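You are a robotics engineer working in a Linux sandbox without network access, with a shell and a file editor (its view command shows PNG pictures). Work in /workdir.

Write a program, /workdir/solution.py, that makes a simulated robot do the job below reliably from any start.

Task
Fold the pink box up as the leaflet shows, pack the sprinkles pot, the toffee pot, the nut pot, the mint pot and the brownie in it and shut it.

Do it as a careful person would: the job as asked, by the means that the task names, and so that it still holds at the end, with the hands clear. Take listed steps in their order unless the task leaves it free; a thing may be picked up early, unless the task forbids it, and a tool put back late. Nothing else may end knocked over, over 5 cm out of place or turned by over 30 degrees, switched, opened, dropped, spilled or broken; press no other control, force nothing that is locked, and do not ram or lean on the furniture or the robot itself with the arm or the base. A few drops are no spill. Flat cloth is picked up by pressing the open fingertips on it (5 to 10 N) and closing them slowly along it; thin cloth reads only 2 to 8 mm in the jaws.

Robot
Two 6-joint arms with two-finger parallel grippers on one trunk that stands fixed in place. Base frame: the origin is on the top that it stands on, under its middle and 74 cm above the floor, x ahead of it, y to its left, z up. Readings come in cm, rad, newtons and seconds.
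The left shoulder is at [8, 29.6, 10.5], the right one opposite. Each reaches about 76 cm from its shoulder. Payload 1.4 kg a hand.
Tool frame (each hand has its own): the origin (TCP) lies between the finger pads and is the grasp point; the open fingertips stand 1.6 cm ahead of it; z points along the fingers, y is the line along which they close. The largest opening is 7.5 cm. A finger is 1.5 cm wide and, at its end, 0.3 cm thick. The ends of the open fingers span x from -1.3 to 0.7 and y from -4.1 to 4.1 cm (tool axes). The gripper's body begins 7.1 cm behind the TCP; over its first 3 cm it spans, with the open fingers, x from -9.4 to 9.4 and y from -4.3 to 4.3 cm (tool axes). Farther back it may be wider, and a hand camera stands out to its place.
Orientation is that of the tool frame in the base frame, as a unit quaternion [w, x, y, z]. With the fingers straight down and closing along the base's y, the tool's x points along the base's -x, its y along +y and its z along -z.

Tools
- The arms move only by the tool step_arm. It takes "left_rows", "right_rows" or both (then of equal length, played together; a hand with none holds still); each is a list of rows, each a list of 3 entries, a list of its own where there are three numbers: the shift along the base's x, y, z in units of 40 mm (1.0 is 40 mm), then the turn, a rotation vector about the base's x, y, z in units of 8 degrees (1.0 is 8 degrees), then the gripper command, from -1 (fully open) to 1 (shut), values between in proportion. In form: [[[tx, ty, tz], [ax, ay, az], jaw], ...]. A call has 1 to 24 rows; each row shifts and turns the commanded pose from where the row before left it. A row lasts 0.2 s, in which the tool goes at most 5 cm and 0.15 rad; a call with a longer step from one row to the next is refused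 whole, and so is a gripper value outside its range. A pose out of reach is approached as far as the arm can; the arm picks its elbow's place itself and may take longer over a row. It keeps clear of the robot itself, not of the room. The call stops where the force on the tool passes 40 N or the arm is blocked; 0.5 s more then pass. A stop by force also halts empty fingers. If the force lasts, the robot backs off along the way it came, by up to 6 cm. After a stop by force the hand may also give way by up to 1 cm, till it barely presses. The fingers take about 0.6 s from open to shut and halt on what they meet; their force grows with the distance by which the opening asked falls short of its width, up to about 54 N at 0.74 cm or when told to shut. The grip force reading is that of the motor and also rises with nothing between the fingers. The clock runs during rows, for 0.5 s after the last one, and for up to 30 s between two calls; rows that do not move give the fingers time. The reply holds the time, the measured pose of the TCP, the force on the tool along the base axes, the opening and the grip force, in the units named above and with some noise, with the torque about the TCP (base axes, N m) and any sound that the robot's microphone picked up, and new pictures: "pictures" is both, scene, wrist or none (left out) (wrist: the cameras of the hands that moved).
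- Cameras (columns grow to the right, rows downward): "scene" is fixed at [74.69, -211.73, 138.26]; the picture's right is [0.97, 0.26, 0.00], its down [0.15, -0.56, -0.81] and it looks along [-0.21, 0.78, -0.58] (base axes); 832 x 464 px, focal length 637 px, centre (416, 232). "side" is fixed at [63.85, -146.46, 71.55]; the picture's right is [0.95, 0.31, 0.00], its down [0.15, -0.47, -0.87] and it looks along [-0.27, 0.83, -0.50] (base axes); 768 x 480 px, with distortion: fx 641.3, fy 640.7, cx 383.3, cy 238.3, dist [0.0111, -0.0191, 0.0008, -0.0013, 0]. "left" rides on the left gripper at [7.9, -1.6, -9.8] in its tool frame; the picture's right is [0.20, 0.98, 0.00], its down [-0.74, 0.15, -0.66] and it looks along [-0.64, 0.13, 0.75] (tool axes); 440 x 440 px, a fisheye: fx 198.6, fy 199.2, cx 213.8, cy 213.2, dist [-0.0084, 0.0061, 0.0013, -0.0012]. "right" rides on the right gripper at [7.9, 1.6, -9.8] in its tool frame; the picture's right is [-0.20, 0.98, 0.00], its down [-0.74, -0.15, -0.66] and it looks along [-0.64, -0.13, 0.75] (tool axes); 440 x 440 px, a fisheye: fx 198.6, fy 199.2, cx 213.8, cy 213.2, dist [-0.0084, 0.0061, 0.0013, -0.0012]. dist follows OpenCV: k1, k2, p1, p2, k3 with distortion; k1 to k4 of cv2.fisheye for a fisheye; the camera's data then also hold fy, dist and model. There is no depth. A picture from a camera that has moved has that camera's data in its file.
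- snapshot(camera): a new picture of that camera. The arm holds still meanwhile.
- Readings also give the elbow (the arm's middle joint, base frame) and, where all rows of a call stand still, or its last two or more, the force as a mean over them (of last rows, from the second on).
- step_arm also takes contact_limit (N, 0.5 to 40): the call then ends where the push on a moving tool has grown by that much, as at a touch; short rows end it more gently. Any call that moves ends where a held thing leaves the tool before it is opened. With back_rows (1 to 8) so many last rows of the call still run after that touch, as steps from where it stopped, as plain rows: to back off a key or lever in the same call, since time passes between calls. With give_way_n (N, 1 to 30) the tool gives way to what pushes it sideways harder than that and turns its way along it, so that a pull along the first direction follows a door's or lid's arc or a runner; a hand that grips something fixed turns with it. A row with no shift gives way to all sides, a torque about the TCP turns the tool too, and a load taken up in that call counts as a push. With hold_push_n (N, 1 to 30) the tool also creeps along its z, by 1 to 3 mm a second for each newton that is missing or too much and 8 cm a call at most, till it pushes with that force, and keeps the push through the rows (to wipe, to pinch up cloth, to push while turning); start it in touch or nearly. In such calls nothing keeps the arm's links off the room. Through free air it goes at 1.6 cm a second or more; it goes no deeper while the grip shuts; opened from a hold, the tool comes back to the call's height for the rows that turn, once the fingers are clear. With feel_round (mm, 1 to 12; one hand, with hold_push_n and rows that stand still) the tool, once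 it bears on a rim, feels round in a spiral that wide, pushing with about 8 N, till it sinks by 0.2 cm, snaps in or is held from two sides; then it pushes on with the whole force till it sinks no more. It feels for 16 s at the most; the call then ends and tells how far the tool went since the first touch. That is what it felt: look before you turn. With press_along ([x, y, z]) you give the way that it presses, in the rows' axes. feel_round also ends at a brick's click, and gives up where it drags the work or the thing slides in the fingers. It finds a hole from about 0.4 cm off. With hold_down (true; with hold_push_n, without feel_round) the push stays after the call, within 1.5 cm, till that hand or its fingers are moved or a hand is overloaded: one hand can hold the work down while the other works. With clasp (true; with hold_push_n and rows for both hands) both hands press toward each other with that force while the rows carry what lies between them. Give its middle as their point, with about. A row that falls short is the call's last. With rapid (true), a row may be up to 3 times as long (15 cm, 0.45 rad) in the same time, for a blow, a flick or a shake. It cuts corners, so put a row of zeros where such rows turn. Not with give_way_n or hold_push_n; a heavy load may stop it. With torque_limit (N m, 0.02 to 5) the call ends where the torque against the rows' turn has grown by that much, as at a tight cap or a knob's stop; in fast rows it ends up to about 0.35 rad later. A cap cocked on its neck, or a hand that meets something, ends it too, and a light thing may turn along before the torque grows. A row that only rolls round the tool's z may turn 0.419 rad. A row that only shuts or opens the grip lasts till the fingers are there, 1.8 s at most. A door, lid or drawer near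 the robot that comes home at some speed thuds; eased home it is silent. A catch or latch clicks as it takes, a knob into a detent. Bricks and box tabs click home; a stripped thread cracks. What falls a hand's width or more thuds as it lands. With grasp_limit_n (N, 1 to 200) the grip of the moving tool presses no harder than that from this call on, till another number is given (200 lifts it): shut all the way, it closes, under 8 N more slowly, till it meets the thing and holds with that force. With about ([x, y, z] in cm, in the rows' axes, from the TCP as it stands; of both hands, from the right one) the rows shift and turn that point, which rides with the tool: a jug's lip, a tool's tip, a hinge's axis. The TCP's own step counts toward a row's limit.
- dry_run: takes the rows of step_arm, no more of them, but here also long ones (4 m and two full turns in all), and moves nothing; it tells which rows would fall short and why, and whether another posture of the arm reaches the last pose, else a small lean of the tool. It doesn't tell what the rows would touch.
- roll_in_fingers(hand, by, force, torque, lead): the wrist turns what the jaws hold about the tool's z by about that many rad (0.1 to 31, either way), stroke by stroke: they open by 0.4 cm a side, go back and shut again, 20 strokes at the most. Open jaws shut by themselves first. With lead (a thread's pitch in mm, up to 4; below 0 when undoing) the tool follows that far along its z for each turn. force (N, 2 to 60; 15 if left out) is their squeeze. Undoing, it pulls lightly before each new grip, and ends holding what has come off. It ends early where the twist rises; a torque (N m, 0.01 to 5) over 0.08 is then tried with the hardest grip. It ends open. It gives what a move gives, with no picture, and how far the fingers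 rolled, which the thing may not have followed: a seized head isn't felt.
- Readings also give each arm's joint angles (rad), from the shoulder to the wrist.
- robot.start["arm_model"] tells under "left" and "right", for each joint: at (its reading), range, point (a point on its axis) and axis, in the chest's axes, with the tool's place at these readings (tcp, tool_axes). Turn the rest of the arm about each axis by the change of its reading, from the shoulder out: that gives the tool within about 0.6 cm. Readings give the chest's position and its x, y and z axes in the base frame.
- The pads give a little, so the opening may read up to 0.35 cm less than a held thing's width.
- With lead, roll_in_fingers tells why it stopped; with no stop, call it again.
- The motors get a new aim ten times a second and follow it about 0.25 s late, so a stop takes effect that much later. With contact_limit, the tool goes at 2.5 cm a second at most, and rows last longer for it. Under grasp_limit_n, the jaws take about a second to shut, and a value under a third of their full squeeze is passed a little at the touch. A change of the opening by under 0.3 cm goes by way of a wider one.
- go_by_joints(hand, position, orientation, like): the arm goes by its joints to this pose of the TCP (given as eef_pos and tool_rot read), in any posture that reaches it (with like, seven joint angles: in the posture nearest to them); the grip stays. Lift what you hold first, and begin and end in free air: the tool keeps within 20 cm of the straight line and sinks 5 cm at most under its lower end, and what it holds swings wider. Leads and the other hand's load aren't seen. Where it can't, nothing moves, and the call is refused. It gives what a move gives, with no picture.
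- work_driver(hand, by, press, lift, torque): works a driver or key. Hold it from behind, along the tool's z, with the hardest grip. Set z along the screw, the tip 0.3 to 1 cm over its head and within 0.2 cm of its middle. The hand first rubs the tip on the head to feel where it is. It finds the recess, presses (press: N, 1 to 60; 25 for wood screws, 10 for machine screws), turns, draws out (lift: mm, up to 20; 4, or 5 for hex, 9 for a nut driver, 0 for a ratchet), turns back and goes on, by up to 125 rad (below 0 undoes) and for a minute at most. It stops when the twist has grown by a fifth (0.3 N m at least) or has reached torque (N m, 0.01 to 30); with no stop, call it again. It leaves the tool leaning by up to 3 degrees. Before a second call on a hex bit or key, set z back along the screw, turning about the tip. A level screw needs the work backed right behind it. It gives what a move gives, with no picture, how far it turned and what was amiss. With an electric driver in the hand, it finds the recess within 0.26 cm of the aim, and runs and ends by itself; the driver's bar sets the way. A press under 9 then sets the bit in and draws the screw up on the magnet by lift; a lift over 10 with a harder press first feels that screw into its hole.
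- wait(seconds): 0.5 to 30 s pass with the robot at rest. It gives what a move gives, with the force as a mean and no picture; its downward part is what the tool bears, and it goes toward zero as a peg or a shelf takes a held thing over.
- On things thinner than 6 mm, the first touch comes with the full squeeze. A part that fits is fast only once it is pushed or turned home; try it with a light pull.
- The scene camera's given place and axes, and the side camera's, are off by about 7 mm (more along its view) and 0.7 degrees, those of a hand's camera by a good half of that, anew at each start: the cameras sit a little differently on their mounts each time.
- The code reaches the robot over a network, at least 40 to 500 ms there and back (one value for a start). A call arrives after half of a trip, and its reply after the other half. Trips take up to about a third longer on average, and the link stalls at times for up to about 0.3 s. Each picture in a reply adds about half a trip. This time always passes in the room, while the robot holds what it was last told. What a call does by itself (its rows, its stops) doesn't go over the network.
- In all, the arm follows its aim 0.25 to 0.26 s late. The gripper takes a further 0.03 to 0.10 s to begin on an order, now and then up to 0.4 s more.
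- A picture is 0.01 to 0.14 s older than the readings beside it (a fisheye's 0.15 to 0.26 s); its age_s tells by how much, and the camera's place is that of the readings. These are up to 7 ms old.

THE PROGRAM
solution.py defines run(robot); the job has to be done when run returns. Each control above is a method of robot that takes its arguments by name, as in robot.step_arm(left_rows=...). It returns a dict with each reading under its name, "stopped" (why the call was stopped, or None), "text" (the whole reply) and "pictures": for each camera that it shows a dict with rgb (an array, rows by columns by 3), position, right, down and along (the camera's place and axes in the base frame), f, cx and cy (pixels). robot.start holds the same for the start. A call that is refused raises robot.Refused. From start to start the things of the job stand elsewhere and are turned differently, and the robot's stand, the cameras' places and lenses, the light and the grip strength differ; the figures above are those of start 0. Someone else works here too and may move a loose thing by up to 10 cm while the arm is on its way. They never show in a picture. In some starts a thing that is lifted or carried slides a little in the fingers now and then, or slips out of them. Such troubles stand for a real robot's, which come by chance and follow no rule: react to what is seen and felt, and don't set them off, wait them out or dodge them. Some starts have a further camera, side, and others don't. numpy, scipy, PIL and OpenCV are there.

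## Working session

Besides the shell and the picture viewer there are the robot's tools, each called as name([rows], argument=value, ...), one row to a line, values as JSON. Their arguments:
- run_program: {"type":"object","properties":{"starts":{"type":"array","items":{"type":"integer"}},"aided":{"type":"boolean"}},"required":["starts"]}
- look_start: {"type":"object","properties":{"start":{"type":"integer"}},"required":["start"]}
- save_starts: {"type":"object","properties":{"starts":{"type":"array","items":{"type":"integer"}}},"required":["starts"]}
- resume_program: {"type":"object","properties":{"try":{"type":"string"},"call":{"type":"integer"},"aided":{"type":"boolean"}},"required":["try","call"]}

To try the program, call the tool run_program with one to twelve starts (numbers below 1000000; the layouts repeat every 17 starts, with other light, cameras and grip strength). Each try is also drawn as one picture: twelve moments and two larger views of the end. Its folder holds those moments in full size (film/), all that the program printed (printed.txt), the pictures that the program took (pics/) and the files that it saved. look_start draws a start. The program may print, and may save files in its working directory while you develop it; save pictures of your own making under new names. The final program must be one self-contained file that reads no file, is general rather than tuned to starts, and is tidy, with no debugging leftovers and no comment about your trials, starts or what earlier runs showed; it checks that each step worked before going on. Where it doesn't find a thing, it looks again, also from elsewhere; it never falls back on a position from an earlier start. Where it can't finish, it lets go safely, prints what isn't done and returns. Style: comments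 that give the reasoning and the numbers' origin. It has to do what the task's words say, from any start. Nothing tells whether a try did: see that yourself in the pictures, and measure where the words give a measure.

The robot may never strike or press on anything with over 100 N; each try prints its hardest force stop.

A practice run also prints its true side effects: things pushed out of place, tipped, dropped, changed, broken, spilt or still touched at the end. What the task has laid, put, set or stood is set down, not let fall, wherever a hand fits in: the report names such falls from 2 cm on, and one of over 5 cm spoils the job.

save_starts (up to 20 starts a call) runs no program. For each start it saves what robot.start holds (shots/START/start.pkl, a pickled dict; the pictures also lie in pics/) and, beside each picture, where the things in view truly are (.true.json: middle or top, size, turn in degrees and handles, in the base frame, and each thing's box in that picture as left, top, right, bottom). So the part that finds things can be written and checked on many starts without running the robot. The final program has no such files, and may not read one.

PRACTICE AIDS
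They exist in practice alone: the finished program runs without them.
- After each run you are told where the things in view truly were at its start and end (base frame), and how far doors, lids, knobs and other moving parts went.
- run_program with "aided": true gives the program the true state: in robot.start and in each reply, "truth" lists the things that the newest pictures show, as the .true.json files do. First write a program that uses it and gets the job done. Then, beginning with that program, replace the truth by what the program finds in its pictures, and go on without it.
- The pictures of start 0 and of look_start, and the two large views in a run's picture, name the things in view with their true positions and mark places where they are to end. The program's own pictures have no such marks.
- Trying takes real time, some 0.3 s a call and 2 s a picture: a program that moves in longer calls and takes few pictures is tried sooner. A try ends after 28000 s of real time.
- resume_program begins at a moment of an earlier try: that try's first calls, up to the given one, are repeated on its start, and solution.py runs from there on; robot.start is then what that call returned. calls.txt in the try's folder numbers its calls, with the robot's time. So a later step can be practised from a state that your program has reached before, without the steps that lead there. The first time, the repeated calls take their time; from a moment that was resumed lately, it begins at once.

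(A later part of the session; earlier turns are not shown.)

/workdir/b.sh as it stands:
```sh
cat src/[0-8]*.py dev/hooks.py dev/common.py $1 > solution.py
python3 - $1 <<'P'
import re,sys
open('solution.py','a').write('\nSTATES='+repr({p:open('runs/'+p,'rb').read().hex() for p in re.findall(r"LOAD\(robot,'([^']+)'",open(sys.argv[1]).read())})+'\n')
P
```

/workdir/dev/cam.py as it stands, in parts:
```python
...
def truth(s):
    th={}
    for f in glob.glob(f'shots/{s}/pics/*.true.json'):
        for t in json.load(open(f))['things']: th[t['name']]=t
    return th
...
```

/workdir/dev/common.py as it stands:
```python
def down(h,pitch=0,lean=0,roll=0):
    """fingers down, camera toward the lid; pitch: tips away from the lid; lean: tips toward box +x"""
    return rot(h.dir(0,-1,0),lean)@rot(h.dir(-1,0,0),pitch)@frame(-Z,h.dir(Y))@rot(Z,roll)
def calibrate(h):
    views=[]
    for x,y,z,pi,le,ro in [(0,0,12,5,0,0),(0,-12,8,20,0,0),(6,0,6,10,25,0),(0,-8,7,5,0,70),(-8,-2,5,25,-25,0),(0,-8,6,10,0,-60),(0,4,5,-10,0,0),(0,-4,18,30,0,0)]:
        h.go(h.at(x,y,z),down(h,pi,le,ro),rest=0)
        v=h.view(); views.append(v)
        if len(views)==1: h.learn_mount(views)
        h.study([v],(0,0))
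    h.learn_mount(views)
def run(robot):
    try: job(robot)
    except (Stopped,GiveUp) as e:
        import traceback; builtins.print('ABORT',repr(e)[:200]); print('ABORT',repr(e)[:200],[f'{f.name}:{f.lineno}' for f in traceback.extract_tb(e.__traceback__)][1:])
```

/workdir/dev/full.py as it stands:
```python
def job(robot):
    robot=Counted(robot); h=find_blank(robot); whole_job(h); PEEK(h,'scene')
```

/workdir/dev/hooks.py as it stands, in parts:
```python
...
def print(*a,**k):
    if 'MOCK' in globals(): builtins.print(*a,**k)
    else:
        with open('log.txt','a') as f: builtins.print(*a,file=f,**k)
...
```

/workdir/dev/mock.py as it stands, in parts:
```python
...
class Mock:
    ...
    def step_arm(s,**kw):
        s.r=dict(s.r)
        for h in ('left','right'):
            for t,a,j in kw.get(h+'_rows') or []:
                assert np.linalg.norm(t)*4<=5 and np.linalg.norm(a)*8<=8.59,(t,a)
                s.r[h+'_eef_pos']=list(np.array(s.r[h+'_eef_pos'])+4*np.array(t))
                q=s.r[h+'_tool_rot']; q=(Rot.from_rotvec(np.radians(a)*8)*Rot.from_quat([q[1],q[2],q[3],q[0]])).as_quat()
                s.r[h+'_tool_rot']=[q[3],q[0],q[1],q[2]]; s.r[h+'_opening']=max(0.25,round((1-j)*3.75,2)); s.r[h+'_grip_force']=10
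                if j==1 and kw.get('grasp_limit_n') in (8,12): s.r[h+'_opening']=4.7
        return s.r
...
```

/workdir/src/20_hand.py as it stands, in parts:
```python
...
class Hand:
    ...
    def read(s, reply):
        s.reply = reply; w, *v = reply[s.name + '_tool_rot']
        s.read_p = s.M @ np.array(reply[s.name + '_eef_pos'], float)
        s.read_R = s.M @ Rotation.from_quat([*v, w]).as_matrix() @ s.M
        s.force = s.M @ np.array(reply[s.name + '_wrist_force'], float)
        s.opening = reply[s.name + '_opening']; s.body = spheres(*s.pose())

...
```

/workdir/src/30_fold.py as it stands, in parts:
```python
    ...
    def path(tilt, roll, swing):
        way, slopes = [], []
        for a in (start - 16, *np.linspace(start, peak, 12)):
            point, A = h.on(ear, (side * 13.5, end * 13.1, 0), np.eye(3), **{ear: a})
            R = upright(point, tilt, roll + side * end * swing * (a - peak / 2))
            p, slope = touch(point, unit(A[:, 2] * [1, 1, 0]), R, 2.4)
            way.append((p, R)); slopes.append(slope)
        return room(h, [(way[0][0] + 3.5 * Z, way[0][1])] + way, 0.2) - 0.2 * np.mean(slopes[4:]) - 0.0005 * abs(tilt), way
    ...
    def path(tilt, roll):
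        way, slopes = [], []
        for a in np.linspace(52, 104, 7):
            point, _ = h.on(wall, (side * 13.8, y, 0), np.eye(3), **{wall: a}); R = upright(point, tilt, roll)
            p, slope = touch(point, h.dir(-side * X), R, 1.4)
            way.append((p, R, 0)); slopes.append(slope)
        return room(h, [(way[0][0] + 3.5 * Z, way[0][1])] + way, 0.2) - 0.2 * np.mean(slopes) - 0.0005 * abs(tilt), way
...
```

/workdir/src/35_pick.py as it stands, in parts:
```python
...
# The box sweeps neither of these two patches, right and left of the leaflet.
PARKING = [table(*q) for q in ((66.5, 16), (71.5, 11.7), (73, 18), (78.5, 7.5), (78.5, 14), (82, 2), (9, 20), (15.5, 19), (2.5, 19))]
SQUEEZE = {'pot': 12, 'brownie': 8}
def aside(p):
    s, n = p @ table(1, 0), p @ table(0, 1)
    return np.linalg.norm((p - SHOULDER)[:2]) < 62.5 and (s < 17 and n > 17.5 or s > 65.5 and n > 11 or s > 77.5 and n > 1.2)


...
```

```bash
cd /workdir; python3 - <<'P'
s=open('dev/mock.py').read()
s=s.replace("        s.r=dict(s.r)\n        for h in","        s.r=dict(s.r); s.lim=kw.get('grasp_limit_n',getattr(s,'lim',200))\n        for h in")
s=s.replace("kw.get('grasp_limit_n') in (8,12)","s.lim in (8,12)")
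open('dev/mock.py','w').write(s)
P
sh b.sh dev/full.py; (time python3 dev/mock.py 9 > /tmp/m9.txt 2>&1) 2>&1 | grep real & (python3 dev/mock.py 3 > /tmp/m3.txt 2>&1); wait; grep -v '^plan' /tmp/m9.txt | cut -c1-170; echo; grep -v '^plan' /tmp/m3.txt | cut -c1-170
```

```text
real	1m3.779s
   room 0.99 1.0
   room 0.99 1.0
   room 0.88 0.88
   room 0.88 0.88
   room 0.94 0.94
   room 0.94 0.94
   room 0.96 0.94
   room 0.96 0.94
   room 0.88 0.88
   room 0.88 0.88
=== saved parked at call 94
   !! low -2.84 pinch_ear:943
=== saved sides at call 169
   !! margin -0.02 row 17 of 34 fold_ear:1098 [-0.53 -1.    2.33  0.83  1.71 -0.55] [ 0.07  0.03  0.   -0.01 -0.02 -0.01  0.01  0.04] [ 20.73 -43.82  20.14]
=== saved ears at call 233
   !! margin -0.02 row 12 of 13 carry:1037 [-0.78  0.78  1.11  1.55  1.36  0.21] [ 0.38  0.29  0.19  0.09 -0.02] [ 33.74 -51.28   6.16]
=== saved roll at call 257
   !! leaflet 1.1 4 [ 2.  -4.3 -7.1] 25 18 8 of 7 left stand:1150
   !! other arm 2.9 row 0 of 1 right step:1182
   !! other arm 2.6 row 0 of 1 right step:1182
   !! other arm 2.9 row 0 of 2 right roll_front:1196
   !! other arm 2.7 row 3 of 4 right roll_front:1196
   !! other arm 2.8 row 0 of 4 right roll_front:1196
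   !! other arm 2.7 row 3 of 4 right roll_front:1196
   !! other arm 2.8 row 0 of 4 right roll_front:1196
   !! other arm 2.7 row 3 of 4 right roll_front:1196
   !! other arm 2.1 row 0 of 1 right roll_front:1200
   !! other arm 2.6 row 0 of 1 right roll_front:1200
   !! other arm 2.6 row 1 of 2 right roll_front:1209
   !! other arm 2.2 row 0 of 1 right seat_tabs:1216
   !! other arm 2.2 row 0 of 2 right seat_tabs:1216
   !! other arm 2.3 row 1 of 4 right seat_tabs:1217
   !! other arm 2.2 row 2 of 5 right seat_tabs:1218
   !! other arm 2.2 row 0 of 2 right seat_tabs:1218
   !! other arm 2.0 row 0 of 1 right seat_tabs:1216
   !! other arm 2.1 row 0 of 2 right seat_tabs:1216
   !! other arm 2.1 row 1 of 5 right seat_tabs:1217
   !! other arm 2.1 row 3 of 6 right seat_tabs:1218
   !! other arm 2.0 row 0 of 2 right seat_tabs:1218
   !! other arm 2.4 row 0 of 1 right seat_tabs:1216
   !! other arm 2.4 row 0 of 2 right seat_tabs:1216
   !! other arm 2.5 row 1 of 5 right seat_tabs:1217
   !! other arm 2.4 row 2 of 5 right seat_tabs:1218
   !! other arm 2.4 row 0 of 2 right seat_tabs:1218
   !! other arm 1.8 row 0 of 1 right seat_tabs:1216
   !! other arm 1.9 row 0 of 2 right seat_tabs:1216
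   !! other arm 1.9 row 0 of 5 right seat_tabs:1217
   !! other arm 1.9 row 4 of 6 right seat_tabs:1218
   !! other arm 1.8 row 0 of 2 right seat_tabs:1218
   !! other arm 2.2 row 0 of 1 right seat_tabs:1216
   !! other arm 2.2 row 0 of 2 right seat_tabs:1216
   !! other arm 2.3 row 1 of 6 right seat_tabs:1217
   !! other arm 2.2 row 3 of 6 right seat_tabs:1218
   !! other arm 2.2 row 0 of 2 right seat_tabs:1218
   !! other arm 2.6 row 0 of 1 right seat_tabs:1216
   !! other arm 2.6 row 0 of 2 right seat_tabs:1216
   !! other arm 2.6 row 1 of 5 right seat_tabs:1217
   !! other arm 2.6 row 3 of 6 right seat_tabs:1218
   !! other arm 2.6 row 0 of 2 right seat_tabs:1218
=== saved tray at call 371
=== saved far at call 395
=== saved edges at call 494
   room -0.06 0.86
   room -0.06 0.86
   room 0.9 0.87
   room 0.9 0.87
   room 0.88 0.75
   room 0.88 0.75
   room 0.94 0.58
   room 0.94 0.58
   room 0.88 0.58
   !! other arm 2.6 row 35 of 36 right move_thing:1305
   room 0.88 0.58
   !! other arm 2.6 row 0 of 1 right move_thing:1310
   !! other arm 2.7 row 0 of 1 right move_thing:1310
   !! other arm 2.8 row 0 of 1 right move_thing:1310
   !! other arm 2.8 row 0 of 1 right move_thing:1311
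   !! other arm 3.0 row 0 of 41 right move_thing:1317
=== saved packed at call 573
=== saved close at call 590
   !! other arm 2.7 row 2 of 3 left shut:1449
   !! other arm 2.6 row 1 of 2 left shut:1449
   !! other arm 2.6 row 0 of 2 left shut:1449
   !! other arm 2.7 row 0 of 2 left shut:1449
   !! other arm 2.8 row 0 of 2 left shut:1449
DONE
mock done

   room 1.0 1.0
   room 1.0 1.0
   room 0.96 0.96
   room 0.96 0.96
   room 0.96 0.94
   room 0.96 0.94
   room 0.89 0.9
   room 0.89 0.9
=== saved parked at call 80
   !! low -2.86 pinch_ear:943
   !! low -2.83 pinch_ear:943
=== saved sides at call 154
   !! margin -0.02 row 17 of 34 fold_ear:1098 [-0.53 -1.    2.33  0.83  1.71 -0.55] [ 0.07  0.03  0.   -0.01 -0.02 -0.01  0.01  0.04] [ 20.73 -43.82  20.14]
=== saved ears at call 218
   !! margin -0.02 row 12 of 13 carry:1037 [-0.78  0.78  1.11  1.55  1.36  0.21] [ 0.38  0.29  0.19  0.09 -0.02] [ 33.74 -51.28   6.16]
=== saved roll at call 242
   !! other arm 2.9 row 0 of 1 right step:1182
   !! other arm 2.6 row 0 of 1 right step:1182
   !! other arm 2.9 row 0 of 2 right roll_front:1196
   !! other arm 2.7 row 3 of 4 right roll_front:1196
   !! other arm 2.8 row 0 of 4 right roll_front:1196
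   !! other arm 2.7 row 3 of 4 right roll_front:1196
   !! other arm 2.8 row 0 of 4 right roll_front:1196
   !! other arm 2.7 row 3 of 4 right roll_front:1196
   !! other arm 2.1 row 0 of 1 right roll_front:1200
   !! other arm 2.6 row 0 of 1 right roll_front:1200
   !! other arm 2.6 row 1 of 2 right roll_front:1209
   !! other arm 2.2 row 0 of 1 right seat_tabs:1216
   !! other arm 2.2 row 0 of 2 right seat_tabs:1216
   !! other arm 2.3 row 1 of 4 right seat_tabs:1217
   !! other arm 2.2 row 2 of 5 right seat_tabs:1218
   !! other arm 2.2 row 0 of 2 right seat_tabs:1218
   !! other arm 2.0 row 0 of 1 right seat_tabs:1216
   !! other arm 2.1 row 0 of 2 right seat_tabs:1216
   !! other arm 2.1 row 1 of 5 right seat_tabs:1217
   !! other arm 2.1 row 3 of 6 right seat_tabs:1218
   !! other arm 2.0 row 0 of 2 right seat_tabs:1218
   !! other arm 2.4 row 0 of 1 right seat_tabs:1216
   !! other arm 2.4 row 0 of 2 right seat_tabs:1216
   !! other arm 2.5 row 1 of 5 right seat_tabs:1217
   !! other arm 2.4 row 2 of 5 right seat_tabs:1218
   !! other arm 2.4 row 0 of 2 right seat_tabs:1218
   !! other arm 1.8 row 0 of 1 right seat_tabs:1216
   !! other arm 1.9 row 0 of 2 right seat_tabs:1216
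   !! other arm 1.9 row 0 of 5 right seat_tabs:1217
   !! other arm 1.9 row 4 of 6 right seat_tabs:1218
   !! other arm 1.8 row 0 of 2 right seat_tabs:1218
   !! other arm 2.2 row 0 of 1 right seat_tabs:1216
   !! other arm 2.2 row 0 of 2 right seat_tabs:1216
   !! other arm 2.3 row 1 of 6 right seat_tabs:1217
   !! other arm 2.2 row 3 of 6 right seat_tabs:1218
   !! other arm 2.2 row 0 of 2 right seat_tabs:1218
   !! other arm 2.6 row 0 of 1 right seat_tabs:1216
   !! other arm 2.6 row 0 of 2 right seat_tabs:1216
   !! other arm 2.6 row 1 of 5 right seat_tabs:1217
   !! other arm 2.6 row 3 of 6 right seat_tabs:1218
   !! other arm 2.6 row 0 of 2 right seat_tabs:1218
=== saved tray at call 356
=== saved far at call 380
=== saved edges at call 479
   room -0.06 0.86
   room -0.06 0.86
   room 0.9 0.87
   room 0.9 0.87
   room 0.88 0.75
   room 0.88 0.75
   room 0.94 0.58
   room 0.94 0.58
   room 0.88 0.58
   !! other arm 2.6 row 36 of 37 right move_thing:1305
   room 0.88 0.58
   !! other arm 2.6 row 0 of 1 right move_thing:1310
   !! other arm 2.7 row 0 of 1 right move_thing:1310
   !! other arm 2.8 row 0 of 1 right move_thing:1310
   !! other arm 2.8 row 0 of 1 right move_thing:1311
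   !! other arm 3.0 row 0 of 41 right move_thing:1317
=== saved packed at call 558
=== saved close at call 575
   !! other arm 2.7 row 2 of 3 left shut:1449
   !! other arm 2.6 row 1 of 2 left shut:1449
   !! other arm 2.6 row 0 of 2 left shut:1449
   !! other arm 2.7 row 0 of 2 left shut:1449
   !! other arm 2.8 row 0 of 2 left shut:1449
DONE
mock done
```

```bash
cd /workdir; cat > /tmp/pk.py <<'P'
import sys; sys.path.insert(0,'dev'); sys.path.insert(0,'.')
import numpy as np, cam, solution as S
for n in [0,1,2,3,4,39,6,7,8,9,10,11,12,13,14,15,16]:
    T=cam.truth(n)
    def sn(c): return (round(.707*(c[0]-c[1])),round(.707*(c[0]+c[1])))
    b=T['pink box']
    print(n,'box',sn(b['centre']),round(b['yaw']),[(k.split()[0][:3],sn(t['centre']),'A' if S.aside(np.array([*t['centre'][:2],0])) else '') for k,t in T.items() if k.endswith(' pot') or k=='brownie'], [k for k in T if not(k.endswith(' pot') or k=='brownie' or k.startswith('pink box'))])
P
python3 /tmp/pk.py
```

```text
0 box (46, -9) 55 [('spr', (47, 13), ''), ('tof', (20, 15), ''), ('nut', (73, -4), ''), ('min', (80, -18), ''), ('bro', (70, 10), '')] ['black shaft seal']
1 box (1, 33) -148 [('spr', (-35, 37), ''), ('tof', (9, -8), ''), ('nut', (-17, 58), ''), ('min', (-33, 50), ''), ('bro', (-43, 56), '')] []
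2 box (39, 4) 56 [('spr', (62, -13), ''), ('tof', (12, 21), 'A'), ('nut', (86, 4), ''), ('min', (72, -2), ''), ('bro', (72, 5), '')] ['black shaft seal']
3 box (48, -8) 65 [('spr', (77, 13), 'A'), ('tof', (22, 15), ''), ('nut', (57, 15), ''), ('min', (74, 1), ''), ('bro', (81, -4), '')] ['black shaft seal']
4 box (30, 0) 47 [('spr', (68, 4), ''), ('tof', (12, 14), ''), ('nut', (67, -13), ''), ('min', (66, -5), ''), ('bro', (56, 18), '')] ['black shaft seal', 'box leaflet']
39 box (28, 0) 50 [('spr', (55, 19), ''), ('tof', (17, 15), ''), ('nut', (54, -14), ''), ('min', (65, 14), ''), ('bro', (66, -9), '')] ['black shaft seal', 'box leaflet']
6 box (44, -6) 29 [('spr', (78, 19), ''), ('tof', (16, 18), 'A'), ('nut', (69, 17), 'A'), ('min', (83, -1), ''), ('bro', (71, -4), '')] ['black shaft seal']
7 box (42, -6) 55 [('spr', (78, -13), ''), ('tof', (8, 11), ''), ('nut', (68, -16), ''), ('min', (69, -7), ''), ('bro', (78, 8), 'A')] ['black shaft seal']
8 box (43, -9) 58 [('spr', (68, 11), ''), ('tof', (20, 17), ''), ('nut', (72, -4), ''), ('min', (80, 2), 'A'), ('bro', (48, 13), '')] ['black shaft seal']
9 box (40, -1) 55 [('spr', (71, 7), ''), ('tof', (14, 14), ''), ('nut', (66, -15), ''), ('min', (77, -18), ''), ('bro', (84, 6), '')] ['black shaft seal']
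10 box (45, -11) 50 [('spr', (91, -3), ''), ('tof', (14, 14), ''), ('nut', (71, -4), ''), ('min', (63, 9), ''), ('bro', (71, 16), 'A')] ['black shaft seal']
11 box (44, -8) 42 [('spr', (74, -9), ''), ('tof', (20, 13), ''), ('nut', (62, 8), ''), ('min', (89, -6), ''), ('bro', (71, 17), 'A')] ['black shaft seal']
12 box (48, -6) 73 [('spr', (66, -1), ''), ('tof', (10, 14), ''), ('nut', (68, 21), 'A'), ('min', (71, 14), 'A'), ('bro', (50, 17), '')] ['black shaft seal']
13 box (43, -6) 55 [('spr', (41, 14), ''), ('tof', (11, 6), ''), ('nut', (82, -11), ''), ('min', (79, 14), 'A'), ('bro', (74, 0), '')] ['black shaft seal']
14 box (44, -8) 43 [('spr', (80, 7), 'A'), ('tof', (9, 14), ''), ('nut', (70, 5), ''), ('min', (83, -7), ''), ('bro', (71, 21), 'A')] ['black shaft seal']
15 box (44, -11) 48 [('spr', (71, -10), ''), ('tof', (33, 13), ''), ('nut', (51, 11), ''), ('min', (62, 4), ''), ('bro', (61, 16), '')] ['black shaft seal']
16 box (38, 0) 53 [('spr', (44, 15), ''), ('tof', (31, 15), ''), ('nut', (63, 19), ''), ('min', (71, -1), ''), ('bro', (66, 12), 'A')] ['black shaft seal', 'box leaflet']
```

```bash
cd /workdir; python3 - <<'P'
s=open('src/35_pick.py').read()
s=s.replace("(78.5, 14), (82, 2), (9, 20)","(78.5, 14), (9, 20)").replace("s > 77.5 and n > 1.2)","s > 77.5 and n > 5.5)")
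open('src/35_pick.py','w').write(s)
P
sh b.sh dev/full.py; python3 dev/mock.py 9 2>&1 | grep -E 'room|DONE|ABORT|FAIL' | uniq
```

```text
   room 0.99 1.0
   room 0.88 0.88
   room 0.94 0.94
   room 0.96 0.94
   room 0.88 0.87
   room 0.53 0.88
   room 0.9 0.87
   room 0.88 0.75
   room 0.94 0.58
   room 0.88 0.58
DONE
```

run_program(starts=[34,36,37,38,40,41,43,46], aided=true)

```text
start 34: the program ran to its end; ended at 229 s after 114 calls; force stops 0; side effects: none; picture: runs/074_start34/film.png
truly, at the start (base frame, cm): pink box middle [26.3, -39.1, 0.2], turned 55.0 degrees; sprinkles pot middle [42.8, -24.3, 1.4], turned -168.0 degrees; pink box inside top [26.2, -39.0, 0.3], turned 55.0 degrees; toffee pot middle [24.5, -3.5, 1.4], turned -76.0 degrees; nut pot middle [48.5, -54.1, 1.4], turned 12.0 degrees; mint pot middle [44.2, -69.0, 1.4], turned -23.0 degrees; brownie middle [56.0, -42.5, 1.2], turned -126.0 degrees; pink box left side middle [19.8, -48.2, 0.2], turned to 0.0 degrees (shut 90.0, open 0.0); pink box left back ear middle [10.3, -41.5, 0.2], turned to 0.0 degrees (shut 90.0, open 0.0); pink box left front ear middle [29.4, -55.0, 0.2], turned to -0.0 degrees (shut 90.0, open 0.0); black shaft seal middle [28.3, 15.6, 0.7], turned -43.0 degrees; pink box back wall middle [16.7, -32.3, 0.2], turned to -0.0 degrees (shut 90.0, open 0.0); pink box front wall middle [35.9, -45.8, 0.2], turned to -0.0 degrees (shut 90.0, open 0.0); pink box wall top middle [38.2, -47.5, 0.2], turned to -0.0 degrees (shut 90.0, open 0.0); pink box left lid wing middle [1.4, -33.9, 0.2], turned to 0.0 degrees (shut 90.0, open 0.0); pink box inner wall middle [40.6, -49.2, 0.2], turned to -0.0 degrees (shut 90.0, open 0.0)
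truly, at the end (base frame, cm): pink box middle [26.3, -39.1, 0.2], turned 55.0 degrees; sprinkles pot middle [65.1, -39.1, 1.4], turned 173.0 degrees; pink box inside top [26.2, -39.0, 0.3], turned 55.0 degrees; toffee pot middle [58.9, -36.1, 1.4], turned -119.0 degrees; nut pot middle [61.7, -50.8, 1.4], turned 21.0 degrees; mint pot middle [44.2, -69.0, 1.4], turned -23.0 degrees; brownie middle [66.7, -46.1, 1.2], turned -166.0 degrees; black shaft seal middle [28.3, 15.6, 0.7], turned -43.0 degrees; churn crank middle [69.3, -25.5, 2.2], turned -122.0 degrees; napkin carton middle [84.1, -33.2, 5.5], turned -39.0 degrees; pink box right front ear middle [42.4, -36.7, 0.2], turned to -0.0 degrees (shut 90.0, open 0.0); pink box inner wall middle [40.6, -49.2, 0.2], turned to -0.0 degrees (shut 90.0, open 0.0); pink box wall top middle [38.2, -47.5, 0.2], turned to -0.0 degrees (shut 90.0, open 0.0); pink box front wall middle [35.9, -45.8, 0.2], turned to -0.0 degrees (shut 90.0, open 0.0); box leaflet middle [48.3, -2.1, 13.3], turned -47.0 degrees; pink box right side middle [32.8, -29.9, 0.2], turned to 0.0 degrees (shut 90.0, open 0.0)
truly, parts that move: pink box left side turns from 90 (shut) to 0 (open) degrees: 0 at the start, 0 to 0 on the way, 0 at the end; pink box left back ear turns from 90 (shut) to 0 (open) degrees: 0 at the start, 0 to 0 on the way, 0 at the end; pink box left front ear turns from 90 (shut) to 0 (open) degrees: -0 at the start, -0 to -0 on the way, -0 at the end; pink box back wall turns from 90 (shut) to 0 (open) degrees: -0 at the start, -0 to -0 on the way, -0 at the end; pink box front wall turns from 90 (shut) to 0 (open) degrees: -0 at the start, -0 to -0 on the way, -0 at the end; pink box wall top turns from 90 (shut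) to 0 (open) degrees: -0 at the start, -0 to -0 on the way, -0 at the end; pink box left lid wing turns from 90 (shut) to 0 (open) degrees: 0 at the start, 0 to 0 on the way, 0 at the end; pink box inner wall turns from 90 (shut) to 0 (open) degrees: -0 at the start, -0 to -0 on the way, -0 at the end
ABORT GiveUp('there is no room to set the things aside')

start 36: the program ran to its end; ended at 920 s after 409 calls; force stops 1, the hardest at 40 N; side effects: none; picture: runs/074_start36/film.png
truly, at the start (base frame, cm): pink box middle [30.5, -24.3, 0.2], turned 56.0 degrees; sprinkles pot middle [34.8, -53.0, 1.4], turned -60.0 degrees; pink box inside top [30.4, -24.2, 0.3], turned 56.0 degrees; toffee pot middle [22.9, 6.5, 1.4], turned 92.0 degrees; nut pot middle [63.5, -57.9, 1.4], turned -28.0 degrees; mint pot middle [49.3, -52.5, 1.4], turned 53.0 degrees; brownie middle [54.3, -47.4, 1.2], turned 122.0 degrees; black shaft seal middle [28.3, 15.6, 0.7], turned -43.0 degrees; pink box left side middle [24.2, -33.5, 0.2], turned to 0.0 degrees (shut 90.0, open 0.0); pink box left front ear middle [33.9, -40.2, 0.2], turned to -0.0 degrees (shut 90.0, open 0.0); pink box left back ear middle [14.6, -26.9, 0.2], turned to 0.0 degrees (shut 90.0, open 0.0); pink box front wall middle [40.2, -30.9, 0.2], turned to -0.0 degrees (shut 90.0, open 0.0); pink box right lid wing middle [17.1, -2.7, 0.2], turned to 0.0 degrees (shut 90.0, open 0.0); pink box wall top middle [42.6, -32.6, 0.2], turned to -0.0 degrees (shut 90.0, open 0.0); pink box inner wall middle [44.9, -34.2, 0.2], turned to 0.0 degrees (shut 90.0, open 0.0); pink box left lid wing middle [5.6, -19.5, 0.2], turned to 0.0 degrees (shut 90.0, open 0.0)
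truly, at the end (base frame, cm): pink box middle [23.7, -25.9, 0.2], turned 45.0 degrees; sprinkles pot middle [60.9, -42.5, 1.4], turned -42.0 degrees; pink box inside top [23.5, -25.8, 0.3], turned 45.0 degrees; toffee pot middle [22.9, 6.5, 1.4], turned 92.0 degrees; nut pot middle [63.7, -50.2, 1.4], turned 7.0 degrees; mint pot middle [67.7, -39.1, 1.4], turned -1.0 degrees; brownie middle [68.2, -45.9, 1.2], turned 77.0 degrees; pink box inner wall middle [33.5, -35.9, 6.8], turned to 0.6 degrees (shut 90.0, open 0.0); pink box wall top middle [32.6, -34.9, 4.4], turned to 10.3 degrees (shut 90.0, open 0.0); pink box left front ear middle [25.0, -36.5, 3.4], turned to 96.7 degrees (shut 90.0, open 0.0); pink box front wall middle [31.3, -33.6, 2.1], turned to 49.9 degrees (shut 90.0, open 0.0); pink box right front ear middle [34.3, -27.4, 3.4], turned to 96.6 degrees (shut 90.0, open 0.0); pink box right lid wing middle [14.5, -2.2, 0.2], turned to 0.5 degrees (shut 90.0, open 0.0); pink box left side middle [17.0, -32.5, 2.6], turned to 74.8 degrees (shut 90.0, open 0.0); pink box right side middle [30.3, -19.4, 2.6], turned to 74.8 degrees (shut 90.0, open 0.0); black shaft seal middle [28.3, 15.6, 0.7], turned -43.0 degrees
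truly, parts that move: pink box left side turns from 90 (shut) to 0 (open) degrees: 0 at the start, -0.2 to 138.8 on the way, 74.8 at the end; pink box left front ear turns from 90 (shut) to 0 (open) degrees: -0 at the start, -9.2 to 172 on the way, 96.7 at the end; pink box left back ear turns from 90 (shut) to 0 (open) degrees: 0 at the start, -8.7 to 172 on the way, 96.5 at the end; pink box front wall turns from 90 (shut) to 0 (open) degrees: -0 at the start, -0 to 90.8 on the way, 49.9 at the end; pink box right lid wing turns from 90 (shut) to 0 (open) degrees: 0 at the start, 0 to 0.6 on the way, 0.5 at the end; pink box wall top turns from 90 (shut) to 0 (open) degrees: -0 at the start, -0 to 28.1 on the way, 10.3 at the end; pink box inner wall turns from 90 (shut) to 0 (open) degrees: 0 at the start, 0 to 13.6 on the way, 0.6 at the end; pink box left lid wing turns from 90 (shut) to 0 (open) degrees: 0 at the start, 0 to 0.5 on the way, 0.4 at the end
ABORT GiveUp('the front wall cannot be rolled over')

start 37: the program ran to its end; ended at 108 s after 54 calls; force stops 0; side effects: none; picture: runs/074_start37/film.png
truly, at the start (base frame, cm): pink box middle [28.0, -39.6, 0.2], turned 65.0 degrees; sprinkles pot middle [63.9, -45.2, 1.4], turned -133.0 degrees; pink box inside top [27.8, -39.6, 0.3], turned 65.0 degrees; toffee pot middle [25.9, -4.9, 1.4], turned -165.0 degrees; nut pot middle [50.9, -29.2, 1.4], turned 129.0 degrees; mint pot middle [53.1, -51.7, 1.4], turned 152.0 degrees; brownie middle [54.9, -60.0, 1.2], turned -46.0 degrees; pink box left side middle [23.2, -49.8, 0.2], turned to 0.0 degrees (shut 90.0, open 0.0); pink box left back ear middle [12.6, -44.8, 0.2], turned to 0.0 degrees (shut 90.0, open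 0.0); black shaft seal middle [28.3, 15.6, 0.7], turned -43.0 degrees; pink box left front ear middle [33.8, -54.8, 0.2], turned to -0.0 degrees (shut 90.0, open 0.0); pink box back wall middle [17.4, -34.6, 0.2], turned to -0.0 degrees (shut 90.0, open 0.0); pink box left lid wing middle [2.6, -39.0, 0.2], turned to 0.0 degrees (shut 90.0, open 0.0); pink box front wall middle [38.6, -44.6, 0.2], turned to -0.0 degrees (shut 90.0, open 0.0); pink box lid middle [7.2, -29.9, 0.2], turned to 0.0 degrees (shut 90.0, open 0.0); pink box wall top middle [41.2, -45.9, 0.2], turned to -0.0 degrees (shut 90.0, open 0.0)
truly, at the end (base frame, cm): pink box middle [28.0, -39.6, 0.2], turned 65.0 degrees; sprinkles pot middle [63.9, -45.2, 1.4], turned -133.0 degrees; pink box inside top [27.8, -39.6, 0.3], turned 65.0 degrees; toffee pot middle [19.7, 6.7, 1.4], turned -147.0 degrees; nut pot middle [58.1, -36.3, 1.4], turned 122.0 degrees; mint pot middle [53.1, -51.7, 1.4], turned 152.0 degrees; brownie middle [54.9, -60.0, 1.2], turned -46.0 degrees; pink box inner wall middle [43.8, -47.1, 0.2], turned to -0.0 degrees (shut 90.0, open 0.0); pink box wall top middle [41.2, -45.9, 0.2], turned to -0.0 degrees (shut 90.0, open 0.0); pink box front wall middle [38.6, -44.6, 0.2], turned to -0.0 degrees (shut 90.0, open 0.0); black shaft seal middle [28.3, 15.6, 0.7], turned -43.0 degrees; pink box left front ear middle [33.8, -54.8, 0.2], turned to -0.0 degrees (shut 90.0, open 0.0); pink box right front ear middle [43.4, -34.5, 0.2], turned to -0.0 degrees (shut 90.0, open 0.0); pink box left side middle [23.2, -49.8, 0.2], turned to 0.0 degrees (shut 90.0, open 0.0); pink box right side middle [32.7, -29.5, 0.2], turned to 0.0 degrees (shut 90.0, open 0.0); churn crank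 middle [69.3, -25.5, 2.2], turned -122.0 degrees
truly, parts that move: pink box left side turns from 90 (shut) to 0 (open) degrees: 0 at the start, 0 to 0 on the way, 0 at the end; pink box left back ear turns from 90 (shut) to 0 (open) degrees: 0 at the start, 0 to 0 on the way, 0 at the end; pink box left front ear turns from 90 (shut) to 0 (open) degrees: -0 at the start, -0 to -0 on the way, -0 at the end; pink box back wall turns from 90 (shut) to 0 (open) degrees: -0 at the start, -0 to -0 on the way, -0 at the end; pink box left lid wing turns from 90 (shut) to 0 (open) degrees: 0 at the start, 0 to 0 on the way, 0 at the end; pink box front wall turns from 90 (shut) to 0 (open) degrees: -0 at the start, -0 to -0 on the way, -0 at the end; pink box lid turns from 90 (shut) to 0 (open) degrees: 0 at the start, 0 to 0 on the way, 0 at the end; pink box wall top turns from 90 (shut) to 0 (open) degrees: -0 at the start, -0 to -0 on the way, -0 at the end
ABORT GiveUp('there is no room to set the things aside')

start 38: the program ran to its end; ended at 189 s after 113 calls; force stops 0; side effects: none; picture: runs/074_start38/film.png
truly, at the start (base frame, cm): pink box middle [21.2, -21.1, 0.2], turned 47.0 degrees; sprinkles pot middle [50.4, -45.2, 1.4], turned 98.0 degrees; pink box inside top [21.1, -21.0, 0.3], turned 47.0 degrees; toffee pot middle [18.2, 1.6, 1.4], turned 178.0 degrees; nut pot middle [37.9, -56.3, 1.4], turned -170.0 degrees; mint pot middle [43.0, -49.7, 1.4], turned -138.0 degrees; brownie middle [51.9, -26.7, 1.2], turned 58.0 degrees; pink box left front ear middle [22.2, -37.3, 0.2], turned to -0.0 degrees (shut 90.0, open 0.0); pink box left side middle [13.6, -29.4, 0.2], turned to 0.0 degrees (shut 90.0, open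 0.0); pink box inner wall middle [34.0, -33.0, 0.2], turned to 0.0 degrees (shut 90.0, open 0.0); pink box wall top middle [31.9, -31.0, 0.2], turned to -0.0 degrees (shut 90.0, open 0.0); pink box front wall middle [29.8, -29.1, 0.2], turned to -0.0 degrees (shut 90.0, open 0.0); black shaft seal middle [21.2, 22.6, 0.7], turned -43.0 degrees; box leaflet middle [39.5, 4.2, 13.3], turned -37.0 degrees; pink box left back ear middle [5.0, -21.5, 0.2], turned to 0.0 degrees (shut 90.0, open 0.0); pink box right front ear middle [37.4, -20.9, 0.2], turned to -0.0 degrees (shut 90.0, open 0.0)
truly, at the end (base frame, cm): pink box middle [21.2, -21.1, 0.2], turned 47.0 degrees; sprinkles pot middle [66.6, -45.7, 1.4], turned 133.0 degrees; pink box inside top [21.1, -21.0, 0.3], turned 47.0 degrees; toffee pot middle [59.8, -35.8, 1.4], turned 100.0 degrees; nut pot middle [62.5, -50.8, 1.4], turned -158.0 degrees; mint pot middle [60.1, -42.9, 1.4], turned -101.0 degrees; brownie middle [65.8, -39.2, 1.2], turned 87.0 degrees; churn crank middle [62.2, -18.4, 2.2], turned -122.0 degrees; napkin carton middle [77.1, -26.2, 5.5], turned -39.0 degrees; pink box inner wall middle [34.0, -33.0, 0.2], turned to 0.0 degrees (shut 90.0, open 0.0); pink box right front ear middle [37.4, -20.9, 0.2], turned to -0.0 degrees (shut 90.0, open 0.0); pink box wall top middle [31.9, -31.0, 0.2], turned to -0.0 degrees (shut 90.0, open 0.0); pink box front wall middle [29.8, -29.1, 0.2], turned to -0.0 degrees (shut 90.0, open 0.0); black shaft seal middle [21.2, 22.6, 0.7], turned -43.0 degrees; box leaflet middle [39.5, 4.2, 13.3], turned -37.0 degrees; pink box left front ear middle [22.2, -37.3, 0.2], turned to -0.0 degrees (shut 90.0, open 0.0)
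truly, parts that move: pink box left front ear turns from 90 (shut) to 0 (open) degrees: -0 at the start, -0 to -0 on the way, -0 at the end; pink box left side turns from 90 (shut) to 0 (open) degrees: 0 at the start, 0 to 0 on the way, 0 at the end; pink box inner wall turns from 90 (shut) to 0 (open) degrees: 0 at the start, 0 to 0 on the way, 0 at the end; pink box wall top turns from 90 (shut) to 0 (open) degrees: -0 at the start, -0 to -0 on the way, -0 at the end; pink box front wall turns from 90 (shut) to 0 (open) degrees: -0 at the start, -0 to -0 on the way, -0 at the end; pink box left back ear turns from 90 (shut) to 0 (open) degrees: 0 at the start, 0 to 0 on the way, 0 at the end; pink box right front ear turns from 90 (shut) to 0 (open) degrees: -0 at the start, -0 to -0 on the way, -0 at the end; pink box right side turns from 90 (shut) to 0 (open) degrees: 0 at the start, 0 to 0 on the way, 0 at the end
ABORT GiveUp('there is no room to set the things aside')

start 40: the program ran to its end; ended at 90 s after 55 calls; force stops 0; side effects: none; picture: runs/074_start40/film.png
truly, at the start (base frame, cm): pink box middle [26.8, -35.0, 0.2], turned 29.0 degrees; sprinkles pot middle [69.1, -41.8, 1.4], turned 131.0 degrees; pink box inside top [26.7, -34.9, 0.3], turned 29.0 degrees; toffee pot middle [23.9, 0.9, 1.4], turned 123.0 degrees; nut pot middle [61.3, -36.6, 1.4], turned -108.0 degrees; mint pot middle [58.0, -59.2, 1.4], turned 119.0 degrees; brownie middle [47.4, -53.4, 1.2], turned 48.0 degrees; pink box left front ear middle [22.8, -50.7, 0.2], turned to -0.0 degrees (shut 90.0, open 0.0); pink box left side middle [17.0, -40.5, 0.2], turned to 0.0 degrees (shut 90.0, open 0.0); black shaft seal middle [28.3, 15.6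, 0.7], turned -43.0 degrees; pink box front wall middle [32.5, -45.2, 0.2], turned to -0.0 degrees (shut 90.0, open 0.0); pink box wall top middle [34.0, -47.7, 0.2], turned to -0.0 degrees (shut 90.0, open 0.0); pink box inner wall middle [35.4, -50.2, 0.2], turned to 0.0 degrees (shut 90.0, open 0.0); pink box left back ear middle [11.3, -30.3, 0.2], turned to 0.0 degrees (shut 90.0, open 0.0); pink box back wall middle [21.0, -24.8, 0.2], turned to -0.0 degrees (shut 90.0, open 0.0); pink box right front ear middle [42.3, -39.8, 0.2], turned to -0.0 degrees (shut 90.0, open 0.0)
truly, at the end (base frame, cm): pink box middle [26.8, -35.0, 0.2], turned 29.0 degrees; sprinkles pot middle [69.1, -41.8, 1.4], turned 131.0 degrees; pink box inside top [26.7, -34.9, 0.3], turned 29.0 degrees; toffee pot middle [21.2, 7.6, 1.4], turned 142.0 degrees; nut pot middle [61.3, -36.6, 1.4], turned -108.0 degrees; mint pot middle [58.0, -59.2, 1.4], turned 119.0 degrees; brownie middle [61.9, -50.0, 1.2], turned 70.0 degrees; black shaft seal middle [28.3, 15.6, 0.7], turned -43.0 degrees; pink box right front ear middle [42.3, -39.8, 0.2], turned to -0.0 degrees (shut 90.0, open 0.0); churn crank middle [69.3, -25.5, 2.2], turned -122.0 degrees; pink box inner wall middle [35.4, -50.2, 0.2], turned to 0.0 degrees (shut 90.0, open 0.0); napkin carton middle [84.1, -33.2, 5.5], turned -39.0 degrees; pink box wall top middle [34.0, -47.7, 0.2], turned to -0.0 degrees (shut 90.0, open 0.0); pink box front wall middle [32.5, -45.2, 0.2], turned to -0.0 degrees (shut 90.0, open 0.0); pink box right side middle [36.6, -29.5, 0.2], turned to 0.0 degrees (shut 90.0, open 0.0); pink box right lid wing middle [24.3, -9.7, 0.2], turned to 0.0 degrees (shut 90.0, open 0.0)
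truly, parts that move: pink box left front ear turns from 90 (shut) to 0 (open) degrees: -0 at the start, -0 to -0 on the way, -0 at the end; pink box left side turns from 90 (shut) to 0 (open) degrees: 0 at the start, 0 to 0 on the way, 0 at the end; pink box front wall turns from 90 (shut) to 0 (open) degrees: -0 at the start, -0 to -0 on the way, -0 at the end; pink box wall top turns from 90 (shut) to 0 (open) degrees: -0 at the start, -0 to -0 on the way, -0 at the end; pink box inner wall turns from 90 (shut) to 0 (open) degrees: 0 at the start, 0 to 0 on the way, 0 at the end; pink box left back ear turns from 90 (shut) to 0 (open) degrees: 0 at the start, 0 to 0 on the way, 0 at the end; pink box back wall turns from 90 (shut) to 0 (open) degrees: -0 at the start, -0 to -0 on the way, -0 at the end; pink box right front ear turns from 90 (shut) to 0 (open) degrees: -0 at the start, -0 to -0 on the way, -0 at the end
ABORT GiveUp('there is no room to set the things aside')

start 41: the program ran to its end; ended at 450 s after 199 calls; force stops 0; side effects: none; picture: runs/074_start41/film.png
truly, at the start (base frame, cm): pink box middle [25.7, -34.1, 0.2], turned 55.0 degrees; sprinkles pot middle [46.0, -63.7, 1.4], turned -59.0 degrees; pink box inside top [25.5, -34.0, 0.3], turned 55.0 degrees; toffee pot middle [13.7, 2.0, 1.4], turned 96.0 degrees; nut pot middle [36.8, -59.5, 1.4], turned 80.0 degrees; mint pot middle [44.5, -53.8, 1.4], turned -53.0 degrees; brownie middle [60.7, -49.4, 1.2], turned -48.0 degrees; pink box left side middle [19.3, -43.4, 0.2], turned to 0.0 degrees (shut 90.0, open 0.0); pink box left front ear middle [29.0, -50.0, 0.2], turned to -0.0 degrees (shut 90.0, open 0.0); black shaft seal middle [28.3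, 15.6, 0.7], turned -43.0 degrees; pink box left back ear middle [9.7, -36.7, 0.2], turned to 0.0 degrees (shut 90.0, open 0.0); pink box front wall middle [35.3, -40.8, 0.2], turned to -0.0 degrees (shut 90.0, open 0.0); pink box wall top middle [37.7, -42.5, 0.2], turned to -0.0 degrees (shut 90.0, open 0.0); pink box back wall middle [16.0, -27.5, 0.2], turned to -0.0 degrees (shut 90.0, open 0.0); pink box inner wall middle [40.0, -44.1, 0.2], turned to 0.0 degrees (shut 90.0, open 0.0); pink box left lid wing middle [0.7, -29.3, 0.2], turned to 0.0 degrees (shut 90.0, open 0.0)
truly, at the end (base frame, cm): pink box middle [25.7, -34.1, 0.2], turned 55.0 degrees; sprinkles pot middle [46.0, -63.7, 1.4], turned -59.0 degrees; pink box inside top [25.5, -34.0, 0.3], turned 55.0 degrees; toffee pot middle [8.3, 3.4, 1.4], turned 88.0 degrees; nut pot middle [36.8, -59.5, 1.4], turned 80.0 degrees; mint pot middle [44.5, -53.8, 1.4], turned -53.0 degrees; brownie middle [60.7, -49.4, 1.2], turned -48.0 degrees; pink box right lid wing middle [12.3, -12.5, 0.2], turned to 0.0 degrees (shut 90.0, open 0.0); black shaft seal middle [28.3, 15.6, 0.7], turned -43.0 degrees; pink box right back ear middle [22.4, -18.3, 0.2], turned to 0.0 degrees (shut 90.0, open 0.0); pink box lid middle [6.8, -21.1, 0.2], turned to 0.0 degrees (shut 90.0, open 0.0); pink box lid flap middle [-2.0, -15.0, 0.2], turned to 0.0 degrees (shut 90.0, open 0.0); pink box back wall middle [16.0, -27.5, 0.2], turned to -0.0 degrees (shut 90.0, open 0.0); pink box right side middle [32.0, -24.9, 0.2], turned to 0.0 degrees (shut 90.0, open 0.0); box leaflet middle [50.4, -5.4, 13.3], turned -52.0 degrees; pink box left lid wing middle [0.7, -29.3, 0.2], turned to 0.0 degrees (shut 90.0, open 0.0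)
truly, parts that move: pink box left side turns from 90 (shut) to 0 (open) degrees: 0 at the start, 0 to 0 on the way, 0 at the end; pink box left front ear turns from 90 (shut) to 0 (open) degrees: -0 at the start, -0 to -0 on the way, -0 at the end; pink box left back ear turns from 90 (shut) to 0 (open) degrees: 0 at the start, 0 to 0 on the way, 0 at the end; pink box front wall turns from 90 (shut) to 0 (open) degrees: -0 at the start, -0 to -0 on the way, -0 at the end; pink box wall top turns from 90 (shut) to 0 (open) degrees: -0 at the start, -0 to -0 on the way, -0 at the end; pink box back wall turns from 90 (shut) to 0 (open) degrees: -0 at the start, -0 to -0 on the way, -0 at the end; pink box inner wall turns from 90 (shut) to 0 (open) degrees: 0 at the start, 0 to 0 on the way, 0 at the end; pink box left lid wing turns from 90 (shut) to 0 (open) degrees: 0 at the start, 0 to 0 on the way, 0 at the end
ABORT GiveUp('the things cannot be set aside')

start 43: the program ran to its end; ended at 716 s after 402 calls; force stops 0; side effects: none; picture: runs/074_start43/film.png
truly, at the start (base frame, cm): pink box middle [27.6, -28.6, 0.2], turned 55.0 degrees; sprinkles pot middle [55.1, -45.6, 1.4], turned -38.0 degrees; pink box inside top [27.5, -28.5, 0.3], turned 55.0 degrees; toffee pot middle [20.1, 0.4, 1.4], turned -152.0 degrees; nut pot middle [35.6, -57.5, 1.4], turned 55.0 degrees; mint pot middle [42.3, -67.2, 1.4], turned -33.0 degrees; brownie middle [63.3, -55.0, 1.2], turned 154.0 degrees; black shaft seal middle [28.3, 15.6, 0.7], turned -43.0 degrees; pink box left side middle [21.1, -37.8, 0.2], turned to 0.0 degrees (shut 90.0, open 0.0); pink box left front ear middle [30.8, -44.5, 0.2], turned to -0.0 degrees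 (shut 90.0, open 0.0); pink box left back ear middle [11.6, -31.0, 0.2], turned to 0.0 degrees (shut 90.0, open 0.0); pink box front wall middle [37.2, -35.3, 0.2], turned to -0.0 degrees (shut 90.0, open 0.0); pink box wall top middle [39.6, -37.0, 0.2], turned to -0.0 degrees (shut 90.0, open 0.0); pink box inner wall middle [41.9, -38.6, 0.2], turned to 0.0 degrees (shut 90.0, open 0.0); pink box back wall middle [18.0, -21.8, 0.2], turned to -0.0 degrees (shut 90.0, open 0.0); pink box left lid wing middle [2.7, -23.6, 0.2], turned to 0.0 degrees (shut 90.0, open 0.0)
truly, at the end (base frame, cm): pink box middle [22.8, -25.7, 0.2], turned 46.0 degrees; sprinkles pot middle [58.4, -41.9, 1.4], turned -32.0 degrees; pink box inside top [22.7, -25.5, 0.3], turned 46.0 degrees; toffee pot middle [19.8, 7.3, 1.4], turned -137.0 degrees; nut pot middle [64.6, -45.0, 1.4], turned 84.0 degrees; mint pot middle [63.3, -38.8, 1.4], turned 14.0 degrees; brownie middle [63.3, -55.0, 1.2], turned 154.0 degrees; pink box inner wall middle [30.5, -33.2, 5.8], turned to 55.3 degrees (shut 90.0, open 0.0); pink box wall top middle [32.0, -34.6, 4.0], turned to 45.9 degrees (shut 90.0, open 0.0); pink box front wall middle [30.7, -33.3, 1.9], turned to 43.9 degrees (shut 90.0, open 0.0); pink box right front ear middle [33.7, -27.3, 3.4], turned to 87.8 degrees (shut 90.0, open 0.0); pink box left front ear middle [24.7, -36.5, 3.4], turned to 87.3 degrees (shut 90.0, open 0.0); pink box right side middle [29.3, -19.0, 2.7], turned to 75.6 degrees (shut 90.0, open 0.0); pink box left side middle [16.3, -32.3, 2.7], turned to 75.1 degrees (shut 90.0, open 0.0); pink box left back ear middle [12.0, -24.3, 3.4], turned to 92.2 degrees (shut 90.0, open 0.0); pink box right back ear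 middle [20.9, -14.8, 3.4], turned to 87.9 degrees (shut 90.0, open 0.0)
truly, parts that move: pink box left side turns from 90 (shut) to 0 (open) degrees: 0 at the start, -0.2 to 138.1 on the way, 75.1 at the end; pink box left front ear turns from 90 (shut) to 0 (open) degrees: -0 at the start, -7.5 to 172 on the way, 87.3 at the end; pink box left back ear turns from 90 (shut) to 0 (open) degrees: 0 at the start, -6.7 to 172 on the way, 92.2 at the end; pink box front wall turns from 90 (shut) to 0 (open) degrees: -0 at the start, -0 to 90.7 on the way, 43.9 at the end; pink box wall top turns from 90 (shut) to 0 (open) degrees: -0 at the start, -0 to 89.9 on the way, 45.9 at the end; pink box inner wall turns from 90 (shut) to 0 (open) degrees: 0 at the start, 0 to 110.1 on the way, 55.3 at the end; pink box back wall turns from 90 (shut) to 0 (open) degrees: -0 at the start, -12.8 to 6.3 on the way, -0.5 at the end; pink box left lid wing turns from 90 (shut) to 0 (open) degrees: 0 at the start, 0 to 0.1 on the way, 0.1 at the end
ABORT GiveUp('the front wall cannot be rolled over')

start 46: the program ran to its end; ended at 108 s after 52 calls; force stops 0; side effects: none; picture: runs/074_start46/film.png
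truly, at the start (base frame, cm): pink box middle [30.0, -38.1, 0.2], turned 73.0 degrees; sprinkles pot middle [46.1, -47.8, 1.7], turned 45.0 degrees; pink box inside top [29.8, -38.1, 0.3], turned 73.0 degrees; toffee pot middle [17.3, 2.8, 1.4], turned 23.0 degrees; nut pot middle [62.6, -33.1, 1.4], turned 45.0 degrees; mint pot middle [60.1, -40.7, 1.4], turned 120.0 degrees; brownie middle [47.4, -22.8, 1.2], turned 31.0 degrees; pink box left back ear middle [15.5, -45.3, 0.2], turned to 0.0 degrees (shut 90.0, open 0.0); pink box left side middle [26.6, -48.8, 0.2], turned to 0.0 degrees (shut 90.0, open 0.0); black shaft seal middle [28.3, 15.6, 0.7], turned -43.0 degrees; pink box left lid wing middle [4.7, -41.0, 0.2], turned to 0.0 degrees (shut 90.0, open 0.0); pink box back wall middle [18.8, -34.6, 0.2], turned to -0.0 degrees (shut 90.0, open 0.0); pink box left front ear middle [37.9, -52.3, 0.2], turned to 0.0 degrees (shut 90.0, open 0.0); pink box lid middle [8.1, -31.3, 0.2], turned to -0.0 degrees (shut 90.0, open 0.0); pink box front wall middle [41.2, -41.6, 0.2], turned to -0.0 degrees (shut 90.0, open 0.0); pink box wall top middle [43.9, -42.4, 0.2], turned to -0.0 degrees (shut 90.0, open 0.0)
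truly, at the end (base frame, cm): pink box middle [30.0, -38.1, 0.2], turned 73.0 degrees; sprinkles pot middle [46.1, -47.8, 1.7], turned 45.0 degrees; pink box inside top [29.8, -38.1, 0.3], turned 73.0 degrees; toffee pot middle [20.6, 7.6, 1.4], turned 22.0 degrees; nut pot middle [62.6, -33.1, 1.4], turned 45.0 degrees; mint pot middle [60.1, -40.7, 1.4], turned 120.0 degrees; brownie middle [61.4, -50.6, 1.2], turned -19.0 degrees; pink box inner wall middle [46.6, -43.3, 0.2], turned to -0.0 degrees (shut 90.0, open 0.0); black shaft seal middle [28.3, 15.6, 0.7], turned -43.0 degrees; pink box wall top middle [43.9, -42.4, 0.2], turned to -0.0 degrees (shut 90.0, open 0.0); pink box front wall middle [41.2, -41.6, 0.2], turned to -0.0 degrees (shut 90.0, open 0.0); pink box left front ear middle [37.9, -52.3, 0.2], turned to 0.0 degrees (shut 90.0, open 0.0); churn crank middle [69.3, -25.5, 2.2], turned -122.0 degrees; pink box right front ear middle [44.5, -30.9, 0.2], turned to -0.0 degrees (shut 90.0, open 0.0); napkin carton middle [84.1, -33.2, 5.5], turned -39.0 degrees; pink box left side middle [26.6, -48.8, 0.2], turned to 0.0 degrees (shut 90.0, open 0.0)
truly, parts that move: pink box left back ear turns from 90 (shut) to 0 (open) degrees: 0 at the start, 0 to 0 on the way, 0 at the end; pink box left side turns from 90 (shut) to 0 (open) degrees: 0 at the start, 0 to 0 on the way, 0 at the end; pink box left lid wing turns from 90 (shut) to 0 (open) degrees: 0 at the start, 0 to 0 on the way, 0 at the end; pink box back wall turns from 90 (shut) to 0 (open) degrees: -0 at the start, -0 to -0 on the way, -0 at the end; pink box left front ear turns from 90 (shut) to 0 (open) degrees: 0 at the start, 0 to 0 on the way, 0 at the end; pink box lid turns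 from 90 (shut) to 0 (open) degrees: -0 at the start, -0 to -0 on the way, -0 at the end; pink box front wall turns from 90 (shut) to 0 (open) degrees: -0 at the start, -0 to -0 on the way, -0 at the end; pink box wall top turns from 90 (shut) to 0 (open) degrees: -0 at the start, -0 to -0 on the way, -0 at the end
ABORT GiveUp('there is no room to set the things aside')
```

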